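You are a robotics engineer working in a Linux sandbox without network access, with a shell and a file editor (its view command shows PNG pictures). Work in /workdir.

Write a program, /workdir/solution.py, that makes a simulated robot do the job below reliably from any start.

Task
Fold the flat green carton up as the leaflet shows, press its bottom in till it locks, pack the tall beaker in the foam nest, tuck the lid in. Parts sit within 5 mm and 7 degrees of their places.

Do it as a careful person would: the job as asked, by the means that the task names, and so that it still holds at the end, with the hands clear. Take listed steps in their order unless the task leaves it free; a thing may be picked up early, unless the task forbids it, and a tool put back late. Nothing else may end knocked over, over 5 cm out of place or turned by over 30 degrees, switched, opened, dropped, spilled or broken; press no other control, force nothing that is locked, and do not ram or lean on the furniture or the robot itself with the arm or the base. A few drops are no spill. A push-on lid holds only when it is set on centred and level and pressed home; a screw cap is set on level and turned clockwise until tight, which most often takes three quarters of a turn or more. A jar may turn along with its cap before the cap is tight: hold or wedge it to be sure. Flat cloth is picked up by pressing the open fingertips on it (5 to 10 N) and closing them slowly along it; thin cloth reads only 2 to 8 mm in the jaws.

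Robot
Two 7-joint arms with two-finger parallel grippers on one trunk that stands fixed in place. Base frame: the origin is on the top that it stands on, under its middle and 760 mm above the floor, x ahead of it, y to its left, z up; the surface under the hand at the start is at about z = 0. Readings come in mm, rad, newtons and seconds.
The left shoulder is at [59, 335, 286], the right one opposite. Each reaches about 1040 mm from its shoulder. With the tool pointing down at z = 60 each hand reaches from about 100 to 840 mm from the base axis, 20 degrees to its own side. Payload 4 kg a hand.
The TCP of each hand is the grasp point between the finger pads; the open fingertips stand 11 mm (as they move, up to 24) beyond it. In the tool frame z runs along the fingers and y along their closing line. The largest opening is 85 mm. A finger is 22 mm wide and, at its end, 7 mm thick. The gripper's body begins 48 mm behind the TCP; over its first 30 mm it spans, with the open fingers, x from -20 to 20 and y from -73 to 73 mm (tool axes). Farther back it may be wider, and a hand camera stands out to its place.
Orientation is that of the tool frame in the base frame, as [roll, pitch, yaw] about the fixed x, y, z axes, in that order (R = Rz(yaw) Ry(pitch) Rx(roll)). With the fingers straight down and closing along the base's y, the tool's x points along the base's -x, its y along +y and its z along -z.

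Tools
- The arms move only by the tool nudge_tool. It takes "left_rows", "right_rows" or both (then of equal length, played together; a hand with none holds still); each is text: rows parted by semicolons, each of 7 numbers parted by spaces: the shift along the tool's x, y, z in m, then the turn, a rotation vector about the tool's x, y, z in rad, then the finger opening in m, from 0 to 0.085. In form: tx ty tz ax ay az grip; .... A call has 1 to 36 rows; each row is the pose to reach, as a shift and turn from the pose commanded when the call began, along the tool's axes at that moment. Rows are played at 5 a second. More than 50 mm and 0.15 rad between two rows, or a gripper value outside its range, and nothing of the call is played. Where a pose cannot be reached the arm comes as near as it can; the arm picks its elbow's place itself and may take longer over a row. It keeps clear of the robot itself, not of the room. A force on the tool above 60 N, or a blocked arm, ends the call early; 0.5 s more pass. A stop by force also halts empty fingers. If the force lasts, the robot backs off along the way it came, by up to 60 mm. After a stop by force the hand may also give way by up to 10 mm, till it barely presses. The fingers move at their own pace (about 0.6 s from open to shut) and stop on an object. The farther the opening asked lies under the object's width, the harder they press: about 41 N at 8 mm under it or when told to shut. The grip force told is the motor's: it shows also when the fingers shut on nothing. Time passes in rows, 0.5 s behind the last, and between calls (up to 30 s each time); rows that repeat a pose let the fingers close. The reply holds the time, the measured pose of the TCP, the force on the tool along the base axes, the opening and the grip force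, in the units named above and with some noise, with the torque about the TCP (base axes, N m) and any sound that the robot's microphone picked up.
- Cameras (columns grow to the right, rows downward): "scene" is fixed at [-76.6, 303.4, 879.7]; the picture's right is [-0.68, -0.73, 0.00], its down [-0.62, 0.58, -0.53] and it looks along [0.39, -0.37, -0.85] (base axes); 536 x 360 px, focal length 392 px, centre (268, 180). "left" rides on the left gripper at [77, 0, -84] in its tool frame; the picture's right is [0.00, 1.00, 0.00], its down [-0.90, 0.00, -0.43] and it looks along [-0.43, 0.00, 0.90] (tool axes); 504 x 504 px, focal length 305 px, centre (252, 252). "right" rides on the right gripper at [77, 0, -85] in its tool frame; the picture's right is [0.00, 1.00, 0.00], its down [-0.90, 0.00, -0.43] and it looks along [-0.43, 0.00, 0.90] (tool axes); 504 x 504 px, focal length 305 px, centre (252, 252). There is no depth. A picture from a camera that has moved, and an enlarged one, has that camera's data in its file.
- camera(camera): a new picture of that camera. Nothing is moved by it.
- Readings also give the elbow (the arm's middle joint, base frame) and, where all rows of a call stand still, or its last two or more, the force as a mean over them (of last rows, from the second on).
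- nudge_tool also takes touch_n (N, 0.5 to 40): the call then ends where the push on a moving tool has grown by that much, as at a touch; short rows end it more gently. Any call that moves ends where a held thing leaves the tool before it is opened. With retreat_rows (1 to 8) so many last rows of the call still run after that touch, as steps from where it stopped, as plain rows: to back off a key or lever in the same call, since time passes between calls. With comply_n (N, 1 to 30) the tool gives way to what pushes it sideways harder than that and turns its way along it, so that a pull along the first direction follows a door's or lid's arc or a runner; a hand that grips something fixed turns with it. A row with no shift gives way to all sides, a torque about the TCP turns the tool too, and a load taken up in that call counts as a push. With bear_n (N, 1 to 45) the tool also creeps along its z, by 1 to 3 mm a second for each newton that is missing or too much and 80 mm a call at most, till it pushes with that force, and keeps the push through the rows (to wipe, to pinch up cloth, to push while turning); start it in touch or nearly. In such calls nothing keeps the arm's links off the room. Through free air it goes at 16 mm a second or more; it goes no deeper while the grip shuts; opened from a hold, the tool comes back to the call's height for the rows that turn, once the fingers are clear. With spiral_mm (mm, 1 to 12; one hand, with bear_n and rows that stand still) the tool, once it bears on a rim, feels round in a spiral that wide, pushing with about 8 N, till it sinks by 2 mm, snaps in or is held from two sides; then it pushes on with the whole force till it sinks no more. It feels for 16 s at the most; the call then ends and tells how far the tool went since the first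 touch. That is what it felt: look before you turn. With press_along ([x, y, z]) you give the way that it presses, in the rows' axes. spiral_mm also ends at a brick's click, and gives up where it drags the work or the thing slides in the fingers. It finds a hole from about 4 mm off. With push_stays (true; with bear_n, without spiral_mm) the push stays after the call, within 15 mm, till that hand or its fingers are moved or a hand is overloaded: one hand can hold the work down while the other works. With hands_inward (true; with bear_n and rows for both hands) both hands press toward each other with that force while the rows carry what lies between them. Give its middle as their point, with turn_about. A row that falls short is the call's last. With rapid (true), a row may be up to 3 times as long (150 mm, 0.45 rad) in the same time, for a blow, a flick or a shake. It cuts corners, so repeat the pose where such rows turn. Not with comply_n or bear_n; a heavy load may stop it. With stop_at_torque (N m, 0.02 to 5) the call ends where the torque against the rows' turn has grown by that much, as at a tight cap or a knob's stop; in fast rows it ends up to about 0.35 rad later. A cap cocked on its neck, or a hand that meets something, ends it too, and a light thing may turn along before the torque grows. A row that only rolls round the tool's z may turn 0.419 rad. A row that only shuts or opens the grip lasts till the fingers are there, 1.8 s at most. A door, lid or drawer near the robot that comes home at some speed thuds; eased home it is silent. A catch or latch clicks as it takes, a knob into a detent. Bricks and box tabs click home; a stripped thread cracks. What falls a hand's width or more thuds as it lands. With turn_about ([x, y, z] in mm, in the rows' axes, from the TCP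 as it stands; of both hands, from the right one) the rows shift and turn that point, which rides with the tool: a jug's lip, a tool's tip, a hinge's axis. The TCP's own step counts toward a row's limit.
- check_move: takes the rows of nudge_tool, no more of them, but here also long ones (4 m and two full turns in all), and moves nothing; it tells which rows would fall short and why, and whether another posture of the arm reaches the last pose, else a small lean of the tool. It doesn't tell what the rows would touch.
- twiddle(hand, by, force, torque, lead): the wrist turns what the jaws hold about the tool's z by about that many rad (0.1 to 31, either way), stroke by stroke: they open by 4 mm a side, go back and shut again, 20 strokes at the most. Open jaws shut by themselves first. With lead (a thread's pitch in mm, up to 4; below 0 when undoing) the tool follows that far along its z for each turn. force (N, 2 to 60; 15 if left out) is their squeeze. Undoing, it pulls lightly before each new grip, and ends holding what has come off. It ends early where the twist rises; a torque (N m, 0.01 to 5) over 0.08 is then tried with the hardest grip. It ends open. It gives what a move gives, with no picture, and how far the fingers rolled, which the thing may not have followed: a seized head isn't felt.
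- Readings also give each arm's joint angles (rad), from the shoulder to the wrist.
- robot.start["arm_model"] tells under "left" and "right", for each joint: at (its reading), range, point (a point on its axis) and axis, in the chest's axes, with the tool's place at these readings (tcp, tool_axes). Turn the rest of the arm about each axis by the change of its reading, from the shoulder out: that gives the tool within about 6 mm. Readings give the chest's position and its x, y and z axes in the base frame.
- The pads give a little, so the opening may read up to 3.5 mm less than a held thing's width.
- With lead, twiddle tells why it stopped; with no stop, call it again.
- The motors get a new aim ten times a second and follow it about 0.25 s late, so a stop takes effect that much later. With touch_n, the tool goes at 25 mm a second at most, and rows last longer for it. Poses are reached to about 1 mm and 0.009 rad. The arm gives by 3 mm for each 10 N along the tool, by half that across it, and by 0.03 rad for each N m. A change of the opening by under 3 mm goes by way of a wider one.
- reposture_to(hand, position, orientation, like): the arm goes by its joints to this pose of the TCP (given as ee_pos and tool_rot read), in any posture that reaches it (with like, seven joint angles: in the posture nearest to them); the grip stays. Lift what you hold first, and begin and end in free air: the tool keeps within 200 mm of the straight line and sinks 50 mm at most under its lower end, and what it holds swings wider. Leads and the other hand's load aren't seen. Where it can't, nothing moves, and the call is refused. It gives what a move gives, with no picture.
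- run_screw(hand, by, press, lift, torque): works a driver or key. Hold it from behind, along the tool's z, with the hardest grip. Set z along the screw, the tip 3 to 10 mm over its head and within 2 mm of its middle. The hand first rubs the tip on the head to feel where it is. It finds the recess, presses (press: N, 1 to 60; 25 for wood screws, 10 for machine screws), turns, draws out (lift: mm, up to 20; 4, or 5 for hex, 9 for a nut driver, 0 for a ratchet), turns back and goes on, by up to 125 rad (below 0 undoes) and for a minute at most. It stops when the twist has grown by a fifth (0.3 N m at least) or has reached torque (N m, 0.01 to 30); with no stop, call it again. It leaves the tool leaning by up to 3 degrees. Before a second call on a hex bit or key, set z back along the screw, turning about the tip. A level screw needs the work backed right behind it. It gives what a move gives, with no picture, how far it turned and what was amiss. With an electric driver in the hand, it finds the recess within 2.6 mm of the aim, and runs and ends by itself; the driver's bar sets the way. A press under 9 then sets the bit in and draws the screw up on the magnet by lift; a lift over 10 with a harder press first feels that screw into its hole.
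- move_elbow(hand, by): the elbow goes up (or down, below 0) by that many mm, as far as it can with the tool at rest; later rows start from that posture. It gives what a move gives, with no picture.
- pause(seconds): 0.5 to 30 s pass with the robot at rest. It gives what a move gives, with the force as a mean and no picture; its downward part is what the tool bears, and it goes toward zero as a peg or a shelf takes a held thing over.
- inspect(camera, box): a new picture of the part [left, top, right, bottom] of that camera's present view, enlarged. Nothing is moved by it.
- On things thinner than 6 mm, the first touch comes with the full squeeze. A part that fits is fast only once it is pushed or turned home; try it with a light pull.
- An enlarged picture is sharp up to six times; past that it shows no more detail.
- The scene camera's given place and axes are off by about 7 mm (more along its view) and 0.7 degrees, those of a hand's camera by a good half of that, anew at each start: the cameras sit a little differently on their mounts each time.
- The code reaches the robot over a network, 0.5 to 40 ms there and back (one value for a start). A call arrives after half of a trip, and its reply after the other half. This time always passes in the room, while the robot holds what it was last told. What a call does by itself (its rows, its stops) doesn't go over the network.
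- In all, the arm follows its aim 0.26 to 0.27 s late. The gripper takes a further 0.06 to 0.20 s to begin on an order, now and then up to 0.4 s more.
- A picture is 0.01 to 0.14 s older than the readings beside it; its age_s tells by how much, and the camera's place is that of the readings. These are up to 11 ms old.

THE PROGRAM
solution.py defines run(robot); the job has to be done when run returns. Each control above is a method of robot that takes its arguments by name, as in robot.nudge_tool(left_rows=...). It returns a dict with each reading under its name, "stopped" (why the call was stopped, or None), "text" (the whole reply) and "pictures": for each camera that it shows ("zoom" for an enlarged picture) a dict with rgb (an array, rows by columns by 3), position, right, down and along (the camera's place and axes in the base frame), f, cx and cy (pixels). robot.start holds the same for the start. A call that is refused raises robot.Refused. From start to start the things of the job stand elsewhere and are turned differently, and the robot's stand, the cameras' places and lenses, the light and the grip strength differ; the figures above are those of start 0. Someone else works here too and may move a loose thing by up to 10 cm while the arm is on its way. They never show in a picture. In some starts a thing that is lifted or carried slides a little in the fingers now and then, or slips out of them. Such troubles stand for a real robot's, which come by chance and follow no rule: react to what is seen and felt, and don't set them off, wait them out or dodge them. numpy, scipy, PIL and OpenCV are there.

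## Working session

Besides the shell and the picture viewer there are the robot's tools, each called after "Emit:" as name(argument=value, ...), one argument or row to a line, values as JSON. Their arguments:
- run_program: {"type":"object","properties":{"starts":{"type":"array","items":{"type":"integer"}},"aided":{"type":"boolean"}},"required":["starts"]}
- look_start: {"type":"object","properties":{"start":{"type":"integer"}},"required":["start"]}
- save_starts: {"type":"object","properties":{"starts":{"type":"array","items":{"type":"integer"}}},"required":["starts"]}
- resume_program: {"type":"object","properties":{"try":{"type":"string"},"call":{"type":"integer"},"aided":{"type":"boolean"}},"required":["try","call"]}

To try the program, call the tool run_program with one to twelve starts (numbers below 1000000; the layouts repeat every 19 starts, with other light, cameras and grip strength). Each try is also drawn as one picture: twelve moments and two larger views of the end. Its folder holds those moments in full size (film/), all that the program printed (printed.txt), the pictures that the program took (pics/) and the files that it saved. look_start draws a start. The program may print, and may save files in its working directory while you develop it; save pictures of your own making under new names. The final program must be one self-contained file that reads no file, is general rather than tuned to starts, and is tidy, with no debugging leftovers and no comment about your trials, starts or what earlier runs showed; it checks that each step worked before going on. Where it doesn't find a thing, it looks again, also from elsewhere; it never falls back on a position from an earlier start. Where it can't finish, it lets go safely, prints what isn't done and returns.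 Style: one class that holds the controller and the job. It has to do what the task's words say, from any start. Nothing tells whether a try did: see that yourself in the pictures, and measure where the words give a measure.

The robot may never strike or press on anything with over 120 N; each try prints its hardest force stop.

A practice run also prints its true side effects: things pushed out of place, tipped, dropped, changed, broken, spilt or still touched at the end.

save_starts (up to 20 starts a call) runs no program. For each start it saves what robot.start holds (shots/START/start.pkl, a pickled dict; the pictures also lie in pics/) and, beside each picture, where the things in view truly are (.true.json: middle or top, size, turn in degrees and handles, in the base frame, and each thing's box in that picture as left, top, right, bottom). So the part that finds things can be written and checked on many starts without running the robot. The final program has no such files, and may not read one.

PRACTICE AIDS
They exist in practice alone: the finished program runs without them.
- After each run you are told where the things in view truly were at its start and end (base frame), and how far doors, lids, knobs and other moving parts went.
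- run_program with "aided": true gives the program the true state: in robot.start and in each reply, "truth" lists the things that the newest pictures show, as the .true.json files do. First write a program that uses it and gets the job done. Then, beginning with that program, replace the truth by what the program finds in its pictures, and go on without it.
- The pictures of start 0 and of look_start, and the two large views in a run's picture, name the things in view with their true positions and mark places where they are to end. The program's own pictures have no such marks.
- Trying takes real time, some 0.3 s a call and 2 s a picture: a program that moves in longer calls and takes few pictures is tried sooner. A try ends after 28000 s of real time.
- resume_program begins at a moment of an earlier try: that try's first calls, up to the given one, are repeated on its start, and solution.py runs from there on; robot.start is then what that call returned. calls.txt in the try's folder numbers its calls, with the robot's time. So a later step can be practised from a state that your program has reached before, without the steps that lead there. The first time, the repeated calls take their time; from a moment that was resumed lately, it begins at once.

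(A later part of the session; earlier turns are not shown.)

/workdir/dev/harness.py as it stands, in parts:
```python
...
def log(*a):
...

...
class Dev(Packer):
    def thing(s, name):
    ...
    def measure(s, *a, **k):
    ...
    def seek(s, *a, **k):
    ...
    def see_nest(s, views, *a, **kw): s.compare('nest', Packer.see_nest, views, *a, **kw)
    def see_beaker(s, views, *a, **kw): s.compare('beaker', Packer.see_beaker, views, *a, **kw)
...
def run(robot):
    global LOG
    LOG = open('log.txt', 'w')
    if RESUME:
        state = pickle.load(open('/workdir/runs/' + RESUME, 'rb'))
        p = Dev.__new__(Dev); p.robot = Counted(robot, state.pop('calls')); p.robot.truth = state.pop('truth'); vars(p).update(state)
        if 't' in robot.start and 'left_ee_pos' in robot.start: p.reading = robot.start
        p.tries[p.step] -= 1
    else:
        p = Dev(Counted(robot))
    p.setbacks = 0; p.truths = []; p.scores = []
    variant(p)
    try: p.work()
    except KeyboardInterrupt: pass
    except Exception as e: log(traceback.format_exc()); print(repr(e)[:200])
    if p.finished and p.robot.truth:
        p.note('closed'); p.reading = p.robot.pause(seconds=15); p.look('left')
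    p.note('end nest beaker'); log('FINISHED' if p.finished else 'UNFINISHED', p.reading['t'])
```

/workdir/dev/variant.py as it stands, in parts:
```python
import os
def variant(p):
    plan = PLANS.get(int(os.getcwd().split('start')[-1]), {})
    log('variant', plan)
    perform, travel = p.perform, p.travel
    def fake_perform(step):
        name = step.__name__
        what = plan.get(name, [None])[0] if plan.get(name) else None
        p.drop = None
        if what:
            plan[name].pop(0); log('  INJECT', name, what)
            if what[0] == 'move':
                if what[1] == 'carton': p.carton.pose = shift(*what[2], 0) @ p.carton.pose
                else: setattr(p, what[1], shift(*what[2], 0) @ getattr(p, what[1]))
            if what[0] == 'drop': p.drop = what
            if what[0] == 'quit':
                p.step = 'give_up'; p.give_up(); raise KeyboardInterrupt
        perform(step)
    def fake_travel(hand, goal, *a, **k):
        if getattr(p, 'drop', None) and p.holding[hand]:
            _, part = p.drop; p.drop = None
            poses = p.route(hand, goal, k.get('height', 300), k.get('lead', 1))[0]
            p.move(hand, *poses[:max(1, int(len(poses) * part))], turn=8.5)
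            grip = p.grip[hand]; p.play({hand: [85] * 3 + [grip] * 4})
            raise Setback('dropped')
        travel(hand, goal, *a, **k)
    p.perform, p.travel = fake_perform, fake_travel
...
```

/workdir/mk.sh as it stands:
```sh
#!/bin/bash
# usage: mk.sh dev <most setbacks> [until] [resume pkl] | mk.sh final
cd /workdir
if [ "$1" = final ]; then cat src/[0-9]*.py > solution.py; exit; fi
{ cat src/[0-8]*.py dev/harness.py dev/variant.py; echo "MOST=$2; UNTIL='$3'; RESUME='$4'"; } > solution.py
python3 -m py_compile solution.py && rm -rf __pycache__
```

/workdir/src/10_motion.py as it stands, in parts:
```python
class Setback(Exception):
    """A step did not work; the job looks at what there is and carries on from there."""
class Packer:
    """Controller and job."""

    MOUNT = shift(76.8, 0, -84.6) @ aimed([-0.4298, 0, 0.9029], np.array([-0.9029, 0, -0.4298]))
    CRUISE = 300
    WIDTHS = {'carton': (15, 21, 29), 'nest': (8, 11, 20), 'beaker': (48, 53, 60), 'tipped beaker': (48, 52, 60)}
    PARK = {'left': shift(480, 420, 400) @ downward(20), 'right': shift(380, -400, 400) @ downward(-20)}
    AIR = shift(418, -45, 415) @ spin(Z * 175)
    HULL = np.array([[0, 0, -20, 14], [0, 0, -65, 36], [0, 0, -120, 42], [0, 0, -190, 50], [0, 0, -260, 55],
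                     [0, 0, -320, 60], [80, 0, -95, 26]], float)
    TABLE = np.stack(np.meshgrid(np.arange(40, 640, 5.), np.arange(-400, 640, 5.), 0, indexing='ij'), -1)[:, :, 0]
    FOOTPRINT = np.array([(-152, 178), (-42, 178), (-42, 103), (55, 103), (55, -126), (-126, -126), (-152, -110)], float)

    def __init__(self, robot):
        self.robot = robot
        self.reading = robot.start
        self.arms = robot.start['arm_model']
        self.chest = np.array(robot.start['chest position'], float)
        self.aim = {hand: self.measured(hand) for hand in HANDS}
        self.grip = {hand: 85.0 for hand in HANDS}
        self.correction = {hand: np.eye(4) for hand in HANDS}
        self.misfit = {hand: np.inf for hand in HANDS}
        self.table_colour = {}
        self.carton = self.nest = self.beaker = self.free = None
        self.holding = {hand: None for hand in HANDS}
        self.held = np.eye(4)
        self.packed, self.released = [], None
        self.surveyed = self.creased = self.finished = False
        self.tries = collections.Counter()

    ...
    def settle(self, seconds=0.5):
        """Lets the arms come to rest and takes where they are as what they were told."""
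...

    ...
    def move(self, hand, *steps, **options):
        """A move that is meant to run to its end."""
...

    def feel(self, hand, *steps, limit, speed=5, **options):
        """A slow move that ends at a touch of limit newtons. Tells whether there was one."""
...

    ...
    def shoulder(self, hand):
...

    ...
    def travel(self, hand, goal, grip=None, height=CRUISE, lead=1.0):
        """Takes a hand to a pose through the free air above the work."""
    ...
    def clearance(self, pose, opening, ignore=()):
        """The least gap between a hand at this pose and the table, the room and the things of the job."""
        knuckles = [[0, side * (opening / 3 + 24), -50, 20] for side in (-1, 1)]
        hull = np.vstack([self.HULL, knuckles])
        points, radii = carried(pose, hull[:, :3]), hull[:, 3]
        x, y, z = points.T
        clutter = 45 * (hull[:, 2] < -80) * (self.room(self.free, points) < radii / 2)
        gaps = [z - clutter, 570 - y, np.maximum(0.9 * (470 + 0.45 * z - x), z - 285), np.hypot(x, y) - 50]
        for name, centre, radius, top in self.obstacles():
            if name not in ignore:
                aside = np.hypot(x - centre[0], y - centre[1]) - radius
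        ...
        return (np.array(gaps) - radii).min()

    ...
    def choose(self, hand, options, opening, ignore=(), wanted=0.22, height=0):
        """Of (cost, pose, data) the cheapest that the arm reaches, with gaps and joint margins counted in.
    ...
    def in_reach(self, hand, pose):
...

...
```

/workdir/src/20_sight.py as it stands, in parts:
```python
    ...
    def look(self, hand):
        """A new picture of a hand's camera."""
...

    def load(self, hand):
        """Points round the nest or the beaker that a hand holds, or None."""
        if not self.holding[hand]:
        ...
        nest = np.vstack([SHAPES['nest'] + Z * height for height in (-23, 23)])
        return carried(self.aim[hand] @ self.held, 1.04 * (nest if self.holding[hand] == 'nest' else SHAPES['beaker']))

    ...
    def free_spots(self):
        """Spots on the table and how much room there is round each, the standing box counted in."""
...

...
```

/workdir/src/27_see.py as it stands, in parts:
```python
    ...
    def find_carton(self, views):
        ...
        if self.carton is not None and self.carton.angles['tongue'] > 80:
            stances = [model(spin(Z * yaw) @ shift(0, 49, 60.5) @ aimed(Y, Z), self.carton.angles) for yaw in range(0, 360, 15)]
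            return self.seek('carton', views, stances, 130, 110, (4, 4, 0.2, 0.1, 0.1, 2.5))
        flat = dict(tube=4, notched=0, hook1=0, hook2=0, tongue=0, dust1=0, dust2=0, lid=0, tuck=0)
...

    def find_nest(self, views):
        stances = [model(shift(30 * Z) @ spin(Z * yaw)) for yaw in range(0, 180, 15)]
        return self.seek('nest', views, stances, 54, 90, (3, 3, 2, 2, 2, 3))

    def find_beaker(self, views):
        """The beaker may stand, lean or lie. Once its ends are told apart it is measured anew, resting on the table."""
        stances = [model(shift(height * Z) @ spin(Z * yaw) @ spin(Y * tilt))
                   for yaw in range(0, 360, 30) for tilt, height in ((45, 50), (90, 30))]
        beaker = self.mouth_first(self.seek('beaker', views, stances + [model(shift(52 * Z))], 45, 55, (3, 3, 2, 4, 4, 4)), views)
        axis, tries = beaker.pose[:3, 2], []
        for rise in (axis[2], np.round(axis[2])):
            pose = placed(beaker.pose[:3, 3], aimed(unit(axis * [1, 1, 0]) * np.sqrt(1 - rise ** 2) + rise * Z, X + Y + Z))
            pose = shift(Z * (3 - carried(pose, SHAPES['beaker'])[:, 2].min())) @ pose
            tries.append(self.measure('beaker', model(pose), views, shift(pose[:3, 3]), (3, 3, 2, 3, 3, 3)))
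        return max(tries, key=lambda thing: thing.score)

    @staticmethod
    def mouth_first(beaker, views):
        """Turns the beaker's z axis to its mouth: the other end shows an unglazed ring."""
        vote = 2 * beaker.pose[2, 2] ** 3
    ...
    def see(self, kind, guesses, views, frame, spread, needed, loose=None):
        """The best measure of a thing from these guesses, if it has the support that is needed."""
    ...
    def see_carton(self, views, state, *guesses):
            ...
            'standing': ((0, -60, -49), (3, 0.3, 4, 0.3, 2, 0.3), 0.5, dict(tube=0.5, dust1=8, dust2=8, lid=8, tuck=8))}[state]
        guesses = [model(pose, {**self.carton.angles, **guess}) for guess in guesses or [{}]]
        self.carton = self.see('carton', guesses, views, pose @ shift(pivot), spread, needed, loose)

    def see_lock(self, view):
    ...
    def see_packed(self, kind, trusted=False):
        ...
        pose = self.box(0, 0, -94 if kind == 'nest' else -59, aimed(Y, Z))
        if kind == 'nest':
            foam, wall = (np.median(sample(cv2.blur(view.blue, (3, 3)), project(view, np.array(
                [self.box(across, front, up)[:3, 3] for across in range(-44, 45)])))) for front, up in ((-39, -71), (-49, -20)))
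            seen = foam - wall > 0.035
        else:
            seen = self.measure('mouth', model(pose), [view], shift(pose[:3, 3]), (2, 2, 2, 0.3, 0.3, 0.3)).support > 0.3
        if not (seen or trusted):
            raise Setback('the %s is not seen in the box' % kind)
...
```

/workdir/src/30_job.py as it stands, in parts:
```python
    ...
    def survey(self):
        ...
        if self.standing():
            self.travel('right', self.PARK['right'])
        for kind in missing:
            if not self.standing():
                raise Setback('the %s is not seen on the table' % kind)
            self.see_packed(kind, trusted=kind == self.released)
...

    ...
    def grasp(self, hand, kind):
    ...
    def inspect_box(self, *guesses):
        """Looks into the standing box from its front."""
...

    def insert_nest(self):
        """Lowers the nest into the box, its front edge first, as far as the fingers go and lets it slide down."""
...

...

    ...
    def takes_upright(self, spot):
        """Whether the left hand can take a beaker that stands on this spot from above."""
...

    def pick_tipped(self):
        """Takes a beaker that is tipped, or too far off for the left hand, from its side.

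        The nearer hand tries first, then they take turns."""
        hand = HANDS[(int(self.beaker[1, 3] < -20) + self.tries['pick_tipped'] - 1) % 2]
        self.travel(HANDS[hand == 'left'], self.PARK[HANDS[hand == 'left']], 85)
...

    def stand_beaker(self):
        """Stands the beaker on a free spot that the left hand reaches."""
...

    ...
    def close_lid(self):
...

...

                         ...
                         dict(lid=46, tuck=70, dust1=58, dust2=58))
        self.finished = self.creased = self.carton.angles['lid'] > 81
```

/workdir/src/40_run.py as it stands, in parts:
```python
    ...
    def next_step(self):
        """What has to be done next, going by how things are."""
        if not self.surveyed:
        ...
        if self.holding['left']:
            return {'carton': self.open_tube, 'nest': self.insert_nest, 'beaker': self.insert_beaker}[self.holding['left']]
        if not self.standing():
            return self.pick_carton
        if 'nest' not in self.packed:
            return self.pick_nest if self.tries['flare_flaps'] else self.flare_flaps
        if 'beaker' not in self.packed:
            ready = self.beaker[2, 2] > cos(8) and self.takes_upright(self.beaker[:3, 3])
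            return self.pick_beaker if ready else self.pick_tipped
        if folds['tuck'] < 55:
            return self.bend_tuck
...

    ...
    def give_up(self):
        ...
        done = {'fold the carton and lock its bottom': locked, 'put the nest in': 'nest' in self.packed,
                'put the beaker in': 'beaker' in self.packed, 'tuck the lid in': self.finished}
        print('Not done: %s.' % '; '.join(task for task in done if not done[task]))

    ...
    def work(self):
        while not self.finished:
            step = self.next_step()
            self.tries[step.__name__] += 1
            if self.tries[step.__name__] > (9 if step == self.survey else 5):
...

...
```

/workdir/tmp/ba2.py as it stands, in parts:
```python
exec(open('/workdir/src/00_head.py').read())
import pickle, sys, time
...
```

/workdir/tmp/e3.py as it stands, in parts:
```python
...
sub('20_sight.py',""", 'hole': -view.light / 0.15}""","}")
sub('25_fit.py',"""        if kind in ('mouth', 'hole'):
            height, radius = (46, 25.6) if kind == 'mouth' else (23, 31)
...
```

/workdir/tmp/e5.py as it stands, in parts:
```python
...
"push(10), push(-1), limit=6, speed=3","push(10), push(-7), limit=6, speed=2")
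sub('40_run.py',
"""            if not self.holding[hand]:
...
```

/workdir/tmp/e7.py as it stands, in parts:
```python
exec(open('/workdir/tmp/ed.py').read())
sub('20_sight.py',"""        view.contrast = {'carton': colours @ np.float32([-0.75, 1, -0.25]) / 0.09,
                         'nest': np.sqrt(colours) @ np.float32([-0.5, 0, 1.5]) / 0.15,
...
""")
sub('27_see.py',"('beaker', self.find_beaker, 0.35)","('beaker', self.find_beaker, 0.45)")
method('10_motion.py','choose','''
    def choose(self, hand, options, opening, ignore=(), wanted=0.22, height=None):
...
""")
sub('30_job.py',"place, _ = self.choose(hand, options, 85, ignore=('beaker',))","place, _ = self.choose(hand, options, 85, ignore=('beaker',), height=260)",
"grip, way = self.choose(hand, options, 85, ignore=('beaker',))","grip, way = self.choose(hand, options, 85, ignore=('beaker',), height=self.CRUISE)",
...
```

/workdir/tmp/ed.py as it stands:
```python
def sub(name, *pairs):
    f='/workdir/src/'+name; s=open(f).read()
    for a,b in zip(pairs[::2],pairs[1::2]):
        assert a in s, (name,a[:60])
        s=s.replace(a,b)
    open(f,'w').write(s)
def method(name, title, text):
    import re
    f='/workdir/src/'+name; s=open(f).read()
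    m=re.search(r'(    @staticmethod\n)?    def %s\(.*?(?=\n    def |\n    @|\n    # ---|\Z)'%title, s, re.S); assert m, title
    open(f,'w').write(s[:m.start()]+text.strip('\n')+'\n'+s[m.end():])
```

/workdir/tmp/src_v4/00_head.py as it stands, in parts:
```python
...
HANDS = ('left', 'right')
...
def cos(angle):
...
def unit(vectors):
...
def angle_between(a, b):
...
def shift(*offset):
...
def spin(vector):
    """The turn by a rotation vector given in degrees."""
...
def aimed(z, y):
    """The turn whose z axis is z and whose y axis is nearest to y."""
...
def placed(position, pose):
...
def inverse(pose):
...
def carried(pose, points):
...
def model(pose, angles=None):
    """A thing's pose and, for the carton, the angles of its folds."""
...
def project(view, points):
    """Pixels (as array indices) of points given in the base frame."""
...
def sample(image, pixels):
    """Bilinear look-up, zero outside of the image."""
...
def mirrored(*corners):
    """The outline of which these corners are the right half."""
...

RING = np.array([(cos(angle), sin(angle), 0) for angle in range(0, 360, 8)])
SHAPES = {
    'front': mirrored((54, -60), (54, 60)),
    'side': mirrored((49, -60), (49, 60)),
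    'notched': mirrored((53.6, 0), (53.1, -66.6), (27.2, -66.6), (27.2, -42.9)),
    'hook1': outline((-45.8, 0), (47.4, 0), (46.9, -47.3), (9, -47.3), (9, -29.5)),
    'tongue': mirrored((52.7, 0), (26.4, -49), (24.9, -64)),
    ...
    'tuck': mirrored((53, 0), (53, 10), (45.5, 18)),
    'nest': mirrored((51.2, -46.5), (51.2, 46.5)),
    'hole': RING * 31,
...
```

View /workdir/tmp/a.png

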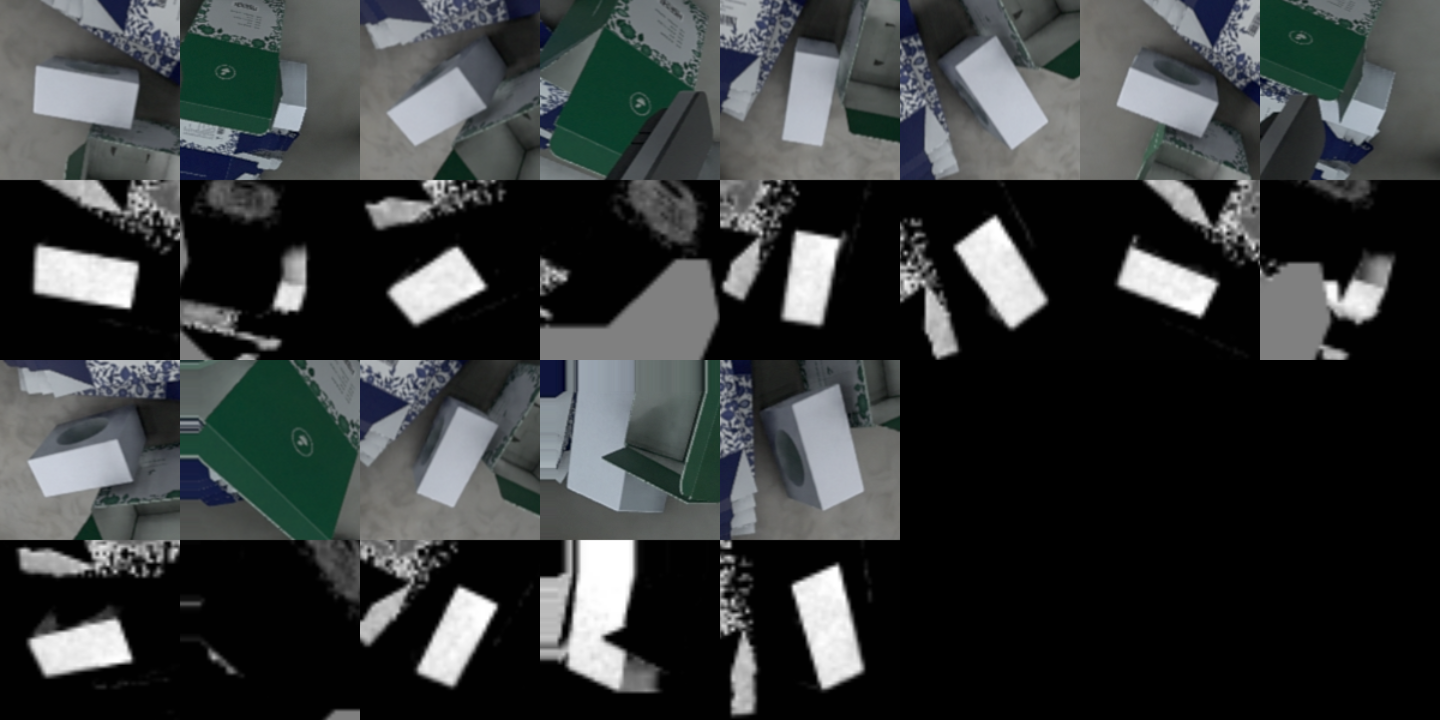

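```bash
cd /workdir; export OMP_NUM_THREADS=1 OPENBLAS_NUM_THREADS=1; cp -r src tmp/src_v5; python3 - <<'E'
exec(open('tmp/ed.py').read())
sub('10_motion.py',
"""    WIDTHS = {'carton': (15, 21, 29), 'nest': (8, 11, 20), 'beaker': (48, 53, 60), 'tipped beaker': (48, 52, 60)}
""","""    WIDTHS = {'carton': (15, 21, 29), 'nest': (8, 11, 20), 'tipped nest': (38, 42, 52),
              'beaker': (48, 53, 60), 'tipped beaker': (48, 52, 60)}
""",
"self.surveyed = self.creased = self.finished = False","self.guesses = [{}]\n        self.surveyed = self.creased = False",
"""z - 285), np.hypot(x, y) - 50]
""","""z - 285), np.hypot(x, y) - 50]
        gaps += [np.hypot(*(points - self.shoulder(hand))[:, :2].T) - 85 for hand in HANDS]
""")
sub('20_sight.py',"(nest if self.holding[hand] == 'nest' else","(nest if 'nest' in self.holding[hand] else")
sub('25_fit.py','''        if kind == 'nest':
            return [(thing.pose @ shift(22.8 * Z)''','''        if kind == 'nest':
            up = abs(thing.pose[2, :3]).argmax()
            if up < 2:
                normal, length = thing.pose[:3, up] * np.sign(thing.pose[2, up]), NEST[1 - up]
                top = placed(thing.pose[:3, 3] + normal * NEST[up], aimed(normal, thing.pose[:3, 2]))
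                return [(top, mirrored((length, -NEST[2]), (length, NEST[2])), (1, 0))]
            return [(thing.pose @ shift(22.8 * Z)''')
sub('00_head.py',"RING = np.array(","NEST = (51.2, 46.5, 23)\nRING = np.array(","mirrored((51.2, -46.5), (51.2, 46.5))","mirrored((NEST[0], -NEST[1]), NEST[:2])")
sub('27_see.py',
"""            stances = [model(spin(Z * yaw) @ shift(0, 49, 60.5) @ aimed(Y, Z), self.carton.angles) for yaw in range(0, 360, 15)]
""","""            stances = [model(spin(Z * yaw) @ shift(0, 49, 60.5) @ aimed(Y, Z), {**self.carton.angles, **guess})
                       for yaw in range(0, 360, 15) for guess in self.guesses]
""",
"""        guesses = [model(pose, {**self.carton.angles, **guess}) for guess in guesses or [{}]]
        self.carton = self.see('carton', guesses, views, pose @ shift(pivot), spread, needed, loose)
""","""        self.guesses = guesses or [{}]
        cartons = [model(pose, {**self.carton.angles, **guess}) for guess in self.guesses]
        self.carton = self.see('carton', cartons, views, pose @ shift(pivot), spread, needed, loose)
        self.guesses = [{}]
""")
method('27_see.py','find_nest','''
    def find_nest(self, views):
        """The nest should lie on its back. If it has fallen on a side, its z axis is turned to where the hole shows."""
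        spread, yaws = (3, 3, 2, 2, 2, 3), [spin(Z * yaw) for yaw in range(0, 180, 15)]
        nest = self.seek('nest', views, [model(shift(30 * Z) @ yaw) for yaw in yaws], 54, 90, spread)
        if nest.support > 0.55:
            return nest
        stances = [model(shift(NEST[up] * Z) @ yaw @ spin(90 * axis)) for yaw in yaws for up, axis in ((0, Y), (1, X))]
        nest, vote = self.seek('nest', views, stances, 98, 60, spread), 0
        for view in views:
            facing = unit((view.pose - nest.pose)[:3, 3]) @ nest.pose[:3, 2]
            pixels = project(view, carried(nest.pose, np.array([24 * RING, 39 * RING]) + np.sign(facing) * NEST[2] * Z))
            if sample(view.clear, pixels).min() > 0.99 and sample(view.green, pixels).max() < 0.2:
                vote += facing * (np.mean(np.subtract(*sample(view.light, pixels)) < -0.08) - 0.35)
        nest.pose = nest.pose @ spin(X * 180 * (vote < 0))
        return nest
''')
method('27_see.py','find_beaker','''
    def find_beaker(self, views):
        """The beaker may stand, lean or lie. Once its ends are told apart it is measured anew, resting on the table."""
        tipped = [model(shift(height * Z) @ spin(Z * yaw) @ spin(Y * tilt))
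                  for yaw in range(0, 360, 30) for tilt, height in ((45, 50), (90, 30))]
        tries = []
        for stances, height in (([model(shift(52 * Z))], 70), (tipped, 45)):
            beaker = self.mouth_first(self.seek('beaker', views, stances, height, 55, (3, 3, 2, 4, 4, 4)), views)
            axis = beaker.pose[:3, 2]
            for rise in (axis[2], np.round(axis[2])):
                pose = placed(beaker.pose[:3, 3], aimed(unit(axis * [1, 1, 0]) * np.sqrt(1 - rise ** 2) + rise * Z, X + Y + Z))
                pose = shift(Z * (3 - carried(pose, SHAPES['beaker'])[:, 2].min())) @ pose
                tries.append(self.measure('beaker', model(pose), views, shift(pose[:3, 3]), (3, 3, 2, 3, 3, 3)))
        return max(tries, key=lambda thing: thing.score)
''')
sub('30_job.py','''            self.travel('right', self.PARK['right'])
        for kind in missing:''','''            self.travel('right', self.PARK['right'])
            if not loaded:
                self.inspect_box(*self.guesses)
        for kind in missing:''',
"self.finished = self.creased = self.carton.angles['lid'] > 81","self.creased = False",
'''    def insert_nest(self):''','''    def pick_tipped_nest(self):
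        """Takes a nest that has fallen on a side across its thickness."""
        def grip(roll, lean):
            return shift(self.nest[:3, 3]) @ aimed(-Z, self.nest[:3, 2] * roll) @ spin(Y * lean) @ shift(-45 * Z)

        options = [(abs(way[1]), grip(*way), way) for way in itertools.product((1, -1), (0, -15, 15, -30, 30))]
        pose, way = self.choose('left', options, 72, ignore=('nest',), height=self.CRUISE)
        self.travel('left', pose @ shift(-130 * Z), 72)
        self.settle()
        self.see_nest([self.look('left')])
        self.move('left', grip(*way) @ shift(-45 * Z), speed=20)
        if self.feel('left', grip(*way), limit=4):
            raise Setback('a finger landed on the nest')
        self.grasp('left', 'tipped nest')
        self.held = inverse(self.aim['left']) @ self.nest

    def lay_nest(self):
        """Sets the tipped nest on an edge, leaning so far that it falls on its back when it is let go."""
        edge = unit(np.cross(Z, self.held[:3, 2])) @ self.held[:3, :3]
        self.nest = self.put_down('left', shift(54 * Z) @ spin(-40 * edge))
        self.surveyed = False

    def insert_nest(self):''')
method('30_job.py','stand_beaker','''
    def put_down(self, hand, stance):
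        """Lets go of a thing on a free spot that the left hand reaches. The stance is its pose over that spot."""
        spots, room = self.free_spots()
        costs = -2 * np.minimum(room, 70) + 0.05 * np.linalg.norm(spots - [300, 0, 0], axis=1)
        places = [(costs[k], shift(spots[k]) @ spin(Z * yaw) @ stance @ inverse(self.held), None)
                  for k in [k for k in np.argsort(costs) if self.takes_upright(spots[k])][:40] for yaw in range(0, 360, 30)]
        options = [option for option in places if self.in_reach(hand, shift(Z * 30) @ option[1] @ shift(-80 * Z))]
        place, _ = self.choose(hand, options, 85, ignore=self.holding[hand].split(), height=260)
        self.travel(hand, shift(Z * 25) @ place, height=260)
        self.settle()
        self.feel(hand, shift(-16 * Z) @ place, limit=3, speed=3)
        pose, self.holding[hand] = self.aim[hand] @ self.held, None
        self.move(hand, 85, 85, 85)
        self.move(hand, self.aim[hand] @ shift(-75 * Z), speed=20)
        return pose

    def stand_beaker(self):
        hand = HANDS[bool(self.holding['right'])]
        self.beaker = self.put_down(hand, shift(54 * Z))
        self.settle()
        self.see_beaker([self.look(hand)], 'aslant')
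        if hand == 'right':
            self.travel(hand, self.PARK[hand])
''')
sub('30_job.py','def pick_tipped(self)','def pick_tipped_beaker(self)',"self.tries['pick_tipped']","self.tries['pick_tipped_beaker']")
sub('40_run.py','''"""What has to be done next, going by how things are."""''','''"""What has to be done next, going by how things are, or None if the job is done."""''',
"""            return {'carton': self.open_tube, 'nest': self.insert_nest, 'beaker': self.insert_beaker}[self.holding['left']]
""","""            return {'carton': self.open_tube, 'nest': self.insert_nest, 'tipped nest': self.lay_nest,
                    'beaker': self.insert_beaker}[self.holding['left']]
""",
"""        if 'nest' not in self.packed:
            return self.pick_nest if self.tries['flare_flaps'] else self.flare_flaps
""","""        if 'nest' not in self.packed:
            if max(folds['dust1'], folds['dust2']) > -11 and self.tries['flare_flaps'] < 2:
                return self.flare_flaps
            return self.pick_nest if self.nest[2, 2] > 0.7 else self.pick_tipped_nest
""",
"else self.pick_tipped\n","else self.pick_tipped_beaker\n        if folds['lid'] > 81:\n            return None\n",
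"'tuck the lid in': self.finished","'tuck the lid in': False",
"""        while not self.finished:
            step = self.next_step()
""","""        while step := self.next_step():
""")
E
sed -i 's/    if p.finished and p.robot.truth:/    p.finished = p.surveyed and p.next_step() is None\n    if p.finished and p.robot.truth:/' dev/harness.py
python3 --version; grep -h -A1 '^flare_flaps' runs/047*/log.txt runs/043*/log.txt | grep -o 'dust1=.*' | tr '\n' ';'
cat > tmp/p2.py <<'E'
exec(open('/workdir/tmp/k.py').read())
for f in sorted(glob.glob('/workdir/runs/051_start3004/see_*things.pkl'))[-5:-2]:
    p,v,d=load(f); t0=time.time(); n=p.find_nest(v); print(n.pose[:3,3],n.pose[:3,2].round(2),round(n.support,2),round(time.time()-t0,1))
for f in ['/workdir/runs/052_start3023/see_172_things.pkl','/workdir/runs/052_start3032/see_221_things.pkl']+sorted(glob.glob('/workdir/runs/04[12]_start*/see_0[12]*things.pkl')):
    p,v,d=load(f); t0=time.time(); b=p.find_beaker(v); t=thing(d,'tall beaker'); print(f[14:28],(b.pose[:3,3]-t['centre']).round().tolist(),round(angle_between(b.pose[:3,2],Z))-t['tilt'],round(b.support,2),round(time.time()-t0),end=' | ')
E
python3 tmp/p2.py
```

```text
Python 3.13.15
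dust1=-18 dust2=-17;dust1=-17 dust2=-16;dust1=-19 dust2=-18;dust1=-18 dust2=-17;dust1=-18 dust2=-17;dust1=-20 dust2=-19;dust1=-19 dust2=-18;dust1=-19 dust2=-17;dust1=-18 dust2=-17;dust1=-18 dust2=-18;dust1=-19 dust2=-18;dust1=-18 dust2=-18;dust1=-17 dust2=-17;dust1=-19 dust2=-18;dust1=-19 dust2=-18;dust1=-18 dust2=-16;dust1=-17 dust2=-16;dust1=-18 dust2=-18;dust1=-19 dust2=-17;[316.8 256.2  46.8] [-0.1  1.  -0. ] 0.95 1.5
[318.1 261.1  49.7] [-0.1  1.   0.1] 0.93 0.8
[316.  258.   46.1] [-0.1  1.   0. ] 0.98 1.4
052_start3023/ [0.0, -2.0, -3.0] 2 0.7 3 | 052_start3032/ [-0.0, 0.0, -0.0] 2 0.61 3 | 041_start0/see [1.0, 1.0, -0.0] 1 0.8 3 | 041_start1/see [-0.0, -1.0, -0.0] 1 0.88 3 | 041_start10/se [-1.0, -0.0, -1.0] 0 0.75 3 | 041_start11/se [0.0, 1.0, -0.0] 0 0.85 3 | 041_start12/se [-0.0, 0.0, 0.0] 0 0.86 3 | 041_start13/se [-0.0, -0.0, 1.0] 0 0.81 3 | 041_start14/se [-0.0, -0.0, -0.0] 0 0.89 3 | 041_start15/se [0.0, -1.0, -1.0] 1 0.82 3 | 041_start16/se [-1.0, 0.0, -1.0] 1 0.77 3 | 041_start17/se [1.0, -1.0, -0.0] 1 0.87 4 | 041_start5/see [-0.0, 0.0, 0.0] 0 0.81 3 | 041_start9/see [0.0, -1.0, 1.0] 0 0.85 3 | 042_start1002/ [0.0, -1.0, -0.0] 0 0.87 3 | 042_start1004/ [-1.0, -1.0, 0.0] 0 0.81 3 | 042_start1007/ [-0.0, 1.0, 0.0] 0 0.76 3 | 042_start1011/ [0.0, 1.0, 1.0] 3 0.9 3 | 042_start21/se [-0.0, -0.0, 0.0] 0 0.82 3 | 042_start25/se [0.0, -0.0, -0.0] 0 0.94 3 | 042_start27/se [-0.0, -0.0, -1.0] 0 0.92 3 | 042_start37/se [-0.0, 1.0, 1.0] -1 0.92 3 | 042_start50013 [-0.0, -0.0, 0.0] 0 0.8 3 | 042_start50016 [0.0, -1.0, -0.0] 1 0.95 3 | 
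```

```bash
cd /workdir; ls runs/051_start3004/ckpt*survey* runs/052_start3032/ckpt*survey* | tr '\n' ' '; python3 - <<'E'
s=open('/workdir/dev/variant.py').read()
s=s.replace("def variant(p):\n","def variant(p):\n    vars(p).setdefault('guesses', [{}]); vars(p).setdefault('surveyed', False)\n    if RESUME: return\n")
open('/workdir/dev/variant.py','w').write(s)
E
f=$(ls runs/051_start3004/ckpt*survey* | sed -n 5p); echo; echo $f; ./mk.sh dev 4 pick_beaker ${f#runs/}
```

```text
runs/051_start3004/ckpt_000_survey.pkl runs/051_start3004/ckpt_032_survey.pkl runs/051_start3004/ckpt_175_survey.pkl runs/051_start3004/ckpt_208_survey.pkl runs/051_start3004/ckpt_231_survey.pkl runs/051_start3004/ckpt_257_survey.pkl runs/051_start3004/ckpt_281_survey.pkl runs/051_start3004/ckpt_307_survey.pkl runs/051_start3004/ckpt_332_survey.pkl runs/052_start3032/ckpt_000_survey.pkl runs/052_start3032/ckpt_176_survey.pkl runs/052_start3032/ckpt_201_survey.pkl runs/052_start3032/ckpt_231_survey.pkl runs/052_start3032/ckpt_253_survey.pkl runs/052_start3032/ckpt_280_survey.pkl runs/052_start3032/ckpt_301_survey.pkl runs/052_start3032/ckpt_323_survey.pkl 
runs/051_start3004/ckpt_231_survey.pkl
```

Emit:
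resume_program(
  try="051_start3004",
  call=231,
  aided=true,
)

```text
start 3004: the program ran to its end; ended at 572 s after 116 calls; force stops 0; side effects: none; picture: runs/053_start3004/film.png
truly, at the start (base frame, mm): green beaker carton middle [291.0, 129.0, 0.0], turned 38.0 degrees; foam nest middle [257.0, -135.0, 32.0], turned 76.0 degrees; tall beaker middle [418.0, -169.0, 54.0], turned -132.0 degrees; tuck flap middle [607.0, 113.0, 235.0], turned to 63.0 degrees (shut 90.0, open 0.0); tuck flap middle [622.0, -121.0, 270.0], turned to 78.0 degrees (shut 90.0, open 0.0); front wall middle [611.0, 113.0, 178.0], turned to 89.9 degrees (shut 0.0, open 90.0); tuck flap middle [620.0, 235.0, 133.0], turned to 86.0 degrees (shut 90.0, open 0.0); front wall middle [618.0, -121.0, 178.0], turned to 90.0 degrees (shut 0.0, open 90.0); first dust flap middle [664.0, -156.0, 242.0], turned to 80.0 degrees (shut 90.0, open 0.0); lid middle [660.0, 113.0, 242.0], turned to 87.2 degrees (shut 90.0, open -15.0); green beaker carton front wall middle [368.0, 187.0, 9.0], turned to 4.0 degrees (shut 90.0, open 4.0); other side wall middle [661.0, 167.0, 180.0], turned to 89.9 degrees (shut 0.0, open 90.0); tuck flap middle [613.0, 117.0, 111.0], turned to 58.0 degrees (shut 90.0, open 0.0); lid middle [672.0, -122.0, 259.0], turned to 67.0 degrees (shut 90.0, open -15.0); green beaker carton side wall middle [371.0, 191.0, 4.0], turned to 4.0 degrees (shut 90.0, open 4.0); green beaker carton notched bottom flap middle [420.0, 120.0, 9.0], turned to 0.3 degrees (shut 90.0, open 0.0)
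truly, at the end (base frame, mm): green beaker carton middle [427.0, 104.0, 60.0], turned -158.0 degrees; foam nest middle [406.0, 150.0, 28.0], turned 22.0 degrees; tall beaker middle [418.0, -169.0, 54.0], turned -132.0 degrees; green beaker carton tuck flap middle [427.0, 103.0, 228.0], turned to 0.9 degrees (shut 90.0, open 0.0); green beaker carton lid middle [427.0, 104.0, 169.0], turned to -0.6 degrees (shut 90.0, open 0.0); green beaker carton second dust flap middle [462.0, 175.0, 138.0], turned to -16.5 degrees (shut 90.0, open 0.0); green beaker carton first dust flap middle [338.0, 125.0, 126.0], turned to -67.5 degrees (shut 90.0, open 0.0); tuck flap middle [607.0, 113.0, 235.0], turned to 63.0 degrees (shut 90.0, open 0.0); green beaker carton front wall middle [388.0, 195.0, 58.0], turned to 89.0 degrees (shut 90.0, open 4.0); front wall middle [611.0, 113.0, 178.0], turned to 89.9 degrees (shut 0.0, open 90.0); green beaker carton side wall middle [357.0, 129.0, 59.0], turned to 89.0 degrees (shut 90.0, open 4.0); green beaker carton other side wall middle [458.0, 170.0, 59.0], turned to 89.0 degrees (shut 90.0, open 4.0); lid middle [660.0, 113.0, 242.0], turned to 87.2 degrees (shut 90.0, open -15.0); tuck flap middle [620.0, -4.0, 267.0], turned to 87.0 degrees (shut 90.0, open 0.0); tuck flap middle [620.0, 235.0, 133.0], turned to 86.0 degrees (shut 90.0, open 0.0); other side wall middle [661.0, 167.0, 180.0], turned to 89.9 degrees (shut 0.0, open 90.0)
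truly, parts that move: tuck flap turns from 90 (shut) to 0 (open) degrees: 63 at the start, 63 to 63 on the way, 63 at the end; tuck flap turns from 90 (shut) to 0 (open) degrees: 78 at the start, 78 to 78 on the way, 78 at the end; front wall turns from 0 (shut) to 90 (open) degrees: 89.9 at the start, 89.9 to 89.9 on the way, 89.9 at the end; tuck flap turns from 90 (shut) to 0 (open) degrees: 86 at the start, 86 to 86 on the way, 86 at the end; front wall turns from 0 (shut) to 90 (open) degrees: 90 at the start, 90 to 90 on the way, 90 at the end; first dust flap turns from 90 (shut) to 0 (open) degrees: 80 at the start, 80 to 82 on the way, 80 at the end; lid turns from 90 (shut) to -15 (open) degrees: 87.2 at the start, 87.2 to 87.2 on the way, 87.2 at the end; green beaker carton front wall turns from 90 (shut) to 4 (open) degrees: 4 at the start, 4 to 91.4 on the way, 89 at the end
pick tipped nest: a finger landed on the nest
```

```bash
cd /workdir; cat > tmp/l.sh <<'E'
#!/bin/bash
# usage: l.sh <run dir pattern> <from regex> [width] [lines]
sed -n "/$2/,\$p" $(ls -d /workdir/runs/$1 | tail -1)/log.txt | sed -E 's/(hook|notched|tongue|tube|dust)[0-9]?=[-0-9]+ //g; s/ F \[.*op / op /; s/  +/ /g' | cut -c1-${3:-170} | head -${4:-40}
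E
chmod +x tmp/l.sh; tmp/l.sh '*_start3004' survey
```

```text
survey call 231 t 379.8
 see c251 thin 0.82 0.34 0.95 0.61 0.59/47 0.67/63 0.63 0.62/48 0.54/38 err [ 0.4 -0.1 0.6] [ 0. 1. -0.] nest [1.1 2.1 0.4] 0 88 90 beaker [ 0.1 -0.4 -1.8] 1 0
 see c255 cart standing 0.91/202 moved [ 0. 0. -1.] err [ 0.7 -0. -0.1] [ 0. 1. -0.]
pick_tipped_nest call 255 t 415.2
 see c259 nest 0.92/53 moved [-4. -4. -0.] nest [-3.3 1.7 4.5] 0 88 90
 JUMP carton (259, [383.0, 127.0, 60.0], -180.0, 90) (260, [411.0, 127.0, 60.0], -178.0, 90) nudge_tool
SETBACK c262 a finger landed on the nest
 fail nest beaker c262 t431 ([413.0, 126.0, 60.0], -177.0, 90) op 72.0 84.8 ('nest', [316.0, 257.0, 47.0], 90) ('beaker', [418.0, -169.0, 54.0], 0)
recover call 262 t 430.6
survey call 264 t 434.2
 see c282 thin 0.70 0.23 0.97 0.82 0.82/137 0.82/137 0.83 0.82/137 0.82/137 err [ 0.1 -0.1 0.1] [ 0. 1. -0.] dust1=-20(-68) nest [ 0.5 3.2 -0.1] 0 86 90 beaker [-0.1 1.2 
 see c286 cart standing 0.93/211 moved [ 0. -0. -0.] err [ 0.3 -0.2 0.1] [ 0. 0. -0.]
pick_tipped_nest call 286 t 465.2
 see c290 nest 0.92/53 moved [-3. -5. 0.] nest [-2.9 3. 4.7] 0 86 90
lay_nest call 293 t 481.7
 JUMP carton (293, [418.0, 122.0, 60.0], -175.0, 90) (294, [426.0, 105.0, 60.0], -158.0, 90) nudge_tool
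 JUMP m nest (298, [299.0, -12.0, 50.0], -62.0, 45) (299, [289.0, -17.0, 46.0], -62.0, 34) nudge_tool
 JUMP m nest (299, [289.0, -17.0, 46.0], -62.0, 34) (300, [269.0, -27.0, 24.0], -62.0, 0) nudge_tool
survey call 300 t 495.6
 see c319 thin 0.95 0.99 0.75 0.78/114 0.76/110 0.76 0.78/114 0.76/110 err [-1.1 0.3 0. ] [ 0. -0. 0.] nest [-0.1 0.3 0.5] 0 1 0 beaker [ 1.5 -4. -0.6] 7 0
 see c323 cart standing 0.93/211 moved [ 1. -0. -1.] err [-0.3 0.2 -0.5] [ 0. -0. 0.]
pick_nest call 323 t 530.5
 see c327 nest 0.96/110 moved [ 0. 0. -0.] nest [-0.2 0.5 0.2] 0 1 0
 JUMP m nest (332, [267.0, -28.0, 24.0], -62.0, 0) (333, [267.0, -27.0, 65.0], -62.0, 0) nudge_tool
insert_nest call 333 t 546.9
 see c336 nest held 0.43/11 moved [-0. -0. -1.] nest [-1. 0.8 1. ] 0 1 1
 see c336 cart standing 0.90/117 moved [ 0. -0. 1.]
 nest c341 t560 ([427.0, 104.0, 60.0], -158.0, 90) op 16.2 84.8 ('nest', [409.0, 149.0, 154.0], 6)
 nest in c342 t564 ([427.0, 104.0, 60.0], -158.0, 90) op 16.2 84.8 ('nest', [409.0, 149.0, 113.0], 0)
 see c347 cart standing 0.96/222 moved [-0. -0. -1.] err [0.3 0.2 0.2] [ 0. 0. -0.]
pick_beaker call 347 t 571.8
 end nest beaker c347 t572 ([427.0, 104.0, 60.0], -158.0, 90) op 85.1 84.8 ('nest', [406.0, 150.0, 28.0], 2) ('beaker', [418.0, -169.0, 54.0], 0)
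UNFINISHED 571.8
```

```bash
cd /workdir; python3 - <<'E'
exec(open('tmp/ed.py').read())
sub('40_run.py',"self.beaker[2, 2] > cos(8)","self.beaker[2, 2] > cos(14)")
E
./mk.sh dev 4 bend_tuck 052_start3032/ckpt_176_survey.pkl
```

```text
(no output)
```

Emit:
resume_program(
  try="052_start3032",
  call=176,
  aided=true,
)

```text
start 3032: the program ran to its end; ended at 443 s after 89 calls; force stops 0; side effects: none; picture: runs/054_start3032/film.png
truly, at the start (base frame, mm): green beaker carton middle [293.0, 244.0, 0.0], turned 117.0 degrees; foam nest middle [184.0, -6.0, 32.0], turned 133.0 degrees; tall beaker middle [336.0, 36.0, 54.0], turned 90.0 degrees; tuck flap middle [568.0, 501.0, 141.0], turned to 87.0 degrees (shut 90.0, open 0.0); tuck flap middle [572.0, 29.0, 270.0], turned to 78.0 degrees (shut 90.0, open 0.0); front wall middle [568.0, 29.0, 178.0], turned to 90.0 degrees (shut 0.0, open 90.0); lid middle [618.0, 499.0, 135.0], turned to 72.0 degrees (shut 90.0, open -15.0); tuck flap middle [570.0, 385.0, 133.0], turned to 86.0 degrees (shut 90.0, open 0.0); first dust flap middle [611.0, 465.0, 121.0], turned to 82.0 degrees (shut 90.0, open 0.0); second dust flap middle [614.0, 534.0, 121.0], turned to 82.0 degrees (shut 90.0, open 0.0); second dust flap middle [616.0, 418.0, 121.0], turned to 84.5 degrees (shut 90.0, open 0.0); first dust flap middle [615.0, -6.0, 242.0], turned to 80.0 degrees (shut 90.0, open 0.0); white foam pad middle [723.0, 491.0, 296.0], turned -90.0 degrees; front wall middle [566.0, 146.0, 178.0], turned to 89.9 degrees (shut 0.0, open 90.0); lid middle [622.0, 28.0, 259.0], turned to 67.0 degrees (shut 90.0, open -15.0); lid middle [620.0, 383.0, 131.0], turned to 76.5 degrees (shut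 90.0, open -15.0)
truly, at the end (base frame, mm): green beaker carton middle [390.0, 163.0, 60.0], turned 177.0 degrees; foam nest middle [391.0, 214.0, 28.0], turned -3.0 degrees; tall beaker middle [206.0, 110.0, 46.0], turned 143.0 degrees; green beaker carton tuck flap middle [390.0, 163.0, 228.0], turned to -0.0 degrees (shut 90.0, open 0.0); green beaker carton first dust flap middle [332.0, 218.0, 138.0], turned to -15.5 degrees (shut 90.0, open 0.0); green beaker carton lid middle [390.0, 163.0, 169.0], turned to -0.2 degrees (shut 90.0, open 0.0); tuck flap middle [557.0, 263.0, 235.0], turned to 63.0 degrees (shut 90.0, open 0.0); green beaker carton side wall middle [337.0, 215.0, 59.0], turned to 89.0 degrees (shut 90.0, open 4.0); green beaker carton second dust flap middle [452.0, 213.0, 138.0], turned to -15.7 degrees (shut 90.0, open 0.0); front wall middle [561.0, 263.0, 178.0], turned to 89.9 degrees (shut 0.0, open 90.0); lid middle [610.0, 263.0, 242.0], turned to 87.2 degrees (shut 90.0, open -15.0); tuck flap middle [570.0, 146.0, 267.0], turned to 87.0 degrees (shut 90.0, open 0.0); beaker board middle [289.0, -23.0, 4.0], turned -90.0 degrees; green beaker carton front wall middle [393.0, 262.0, 58.0], turned to 89.0 degrees (shut 90.0, open 4.0); first dust flap middle [607.0, 228.0, 239.0], turned to 88.5 degrees (shut 90.0, open 0.0); tuck flap middle [570.0, 385.0, 133.0], turned to 86.0 degrees (shut 90.0, open 0.0)
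truly, parts that move: tuck flap turns from 90 (shut) to 0 (open) degrees: 87 at the start, 87 to 87 on the way, 87 at the end; tuck flap turns from 90 (shut) to 0 (open) degrees: 78 at the start, 78 to 78 on the way, 78 at the end; front wall turns from 0 (shut) to 90 (open) degrees: 90 at the start, 90 to 90 on the way, 90 at the end; lid turns from 90 (shut) to -15 (open) degrees: 72 at the start, 72 to 72 on the way, 72 at the end; tuck flap turns from 90 (shut) to 0 (open) degrees: 86 at the start, 86 to 86 on the way, 86 at the end; first dust flap turns from 90 (shut) to 0 (open) degrees: 82 at the start, 82 to 82 on the way, 82 at the end; second dust flap turns from 90 (shut) to 0 (open) degrees: 82 at the start, 82 to 82 on the way, 82 at the end; second dust flap turns from 90 (shut) to 0 (open) degrees: 84.5 at the start, 84.5 to 84.5 on the way, 84.5 at the end
pick tipped beaker: the left arm finds no way to reach there
stand beaker: the right hand was stopped: a row fell short
survey: the right hand was stopped: a row fell short
survey: the right hand was stopped: a row fell short
```

```bash
cd /workdir; tmp/l.sh '*_start3032' survey 160 36
```

```text
survey call 176 t 309.4
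 see c197 thin 0.85 0.46 0.34/39 0.10/3 0.69 0.77/184 0.77/184 err [0.1 0.1 0.1] [-0. -0. 0.] nest [-8. -3. -0.9] 3 0 2 beaker [-0.8 0.3 -0.4] 90 89
 see c201 cart standing 0.93/210 moved [-0. -0. -0.] err [-0.1 0. 0. ] [ 0. -0. 0.]
pick_tipped_beaker call 201 t 346.4
SETBACK c202 the left arm finds no way to reach there
 fail nest beaker c202 t347 ([390.0, 163.0, 60.0], 177.0, 90) op 85.3 84.8 ('nest', [391.0, 214.0, 28.0], 2) ('beaker', [276.0, 178.0, 29.0], 89)
recover call 202 t 347.4
survey call 204 t 350.5
 see c223 thin 0.91 0.34 0.35/37 0.19/11 0.40 0.53/84 0.55/92 err [-0.3 -0.1 -0.2] [ 0. -0. 0.] nest [-8. -3. -0.9] 3 0 2 beaker [-0.1 0.3 -0.2] 90 89
 see c227 cart standing 0.93/211 moved [-0. 0. 0.] err [-0.6 -0.1 -0.1] [ 0. -0. 0.]
pick_tipped_beaker call 227 t 381.1
 see c233 beak aslant 0.84/33 moved [ 0. -1. -0.] beaker [-0. -0.3 -0.5] 90 89
 tipped beaker c238 t402 ([390.0, 163.0, 60.0], 177.0, 90) op 85.3 54.9 ('beaker', [276.0, 177.0, 28.0], 89)
stand_beaker call 239 t 403.7
 see c248 beak aslant 0.73/26 moved [-3. -2. 1.] beaker [ 0.9 -0.4 -0.8] 1 0
 call 249 nudge_tool ["right hand out of reach, approached as far as the arm can: row 5 (row 5: the arm would meet the robot's body; short by 40.0 mm and 0.0 ra
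 SHORT [('right', [1.76, 0.98, -0.3, 1.16, 1.02, 2.05, -2.48], array([130. , 139.2, 260.6]))]
SETBACK c250 the right hand was stopped: a row fell short
 fail nest beaker c250 t426 ([390.0, 163.0, 60.0], 177.0, 90) op 85.3 84.9 ('nest', [391.0, 214.0, 28.0], 2) ('beaker', [206.0, 110.0, 46.0], 0)
recover call 250 t 426.2
 call 252 nudge_tool ["right hand out of reach, approached as far as the arm can: row 3 (row 3: the arm would meet the robot's body; short by 16.0 mm and 0.0 ra
 SHORT [('right', [1.76, 0.98, -0.3, 1.16, 1.02, 2.05, -2.48], array([130. , 139.2, 260.7]))]
survey call 253 t 429.3
 call 255 nudge_tool ["right hand out of reach, approached as far as the arm can: row 1 (row 1: the arm would meet the robot's body; short by 32.0 mm and 0.0 ra
 SHORT [('right', [1.76, 0.98, -0.3, 1.16, 1.02, 2.05, -2.48], array([130. , 139.2, 260.6]))]
SETBACK c256 the right hand was stopped: a row fell short
 fail nest beaker c256 t434 ([390.0, 163.0, 60.0], 177.0, 90) op 85.3 84.9 ('nest', [391.0, 214.0, 28.0], 2) ('beaker', [206.0, 110.0, 46.0], 0)
recover call 256 t 434.1
 call 258 nudge_tool ["right hand out of reach, approached as far as the arm can: row 3 (row 3: the arm would meet the robot's body; short by 15.0 mm and 0.0 ra
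 SHORT [('right', [1.76, 0.98, -0.3, 1.16, 1.02, 2.05, -2.48], array([130. , 139.2, 260.6]))]
survey call 259 t 437.3
 call 261 nudge_tool ["right hand out of reach, approached as far as the arm can: row 1 (row 1: the arm would meet the robot's body; short by 33.0 mm and 0.0 ra
 SHORT [('right', [1.76, 0.98, -0.3, 1.16, 1.02, 2.05, -2.48], array([130. , 139.2, 260.7]))]
SETBACK c262 the right hand was stopped: a row fell short
 fail nest beaker c262 t440 ([390.0, 163.0, 60.0], 177.0, 90) op 85.3 84.9 ('nest', [391.0, 214.0, 28.0], 2) ('beaker', [206.0, 110.0, 46.0], 0)
recover call 262 t 440.0
```

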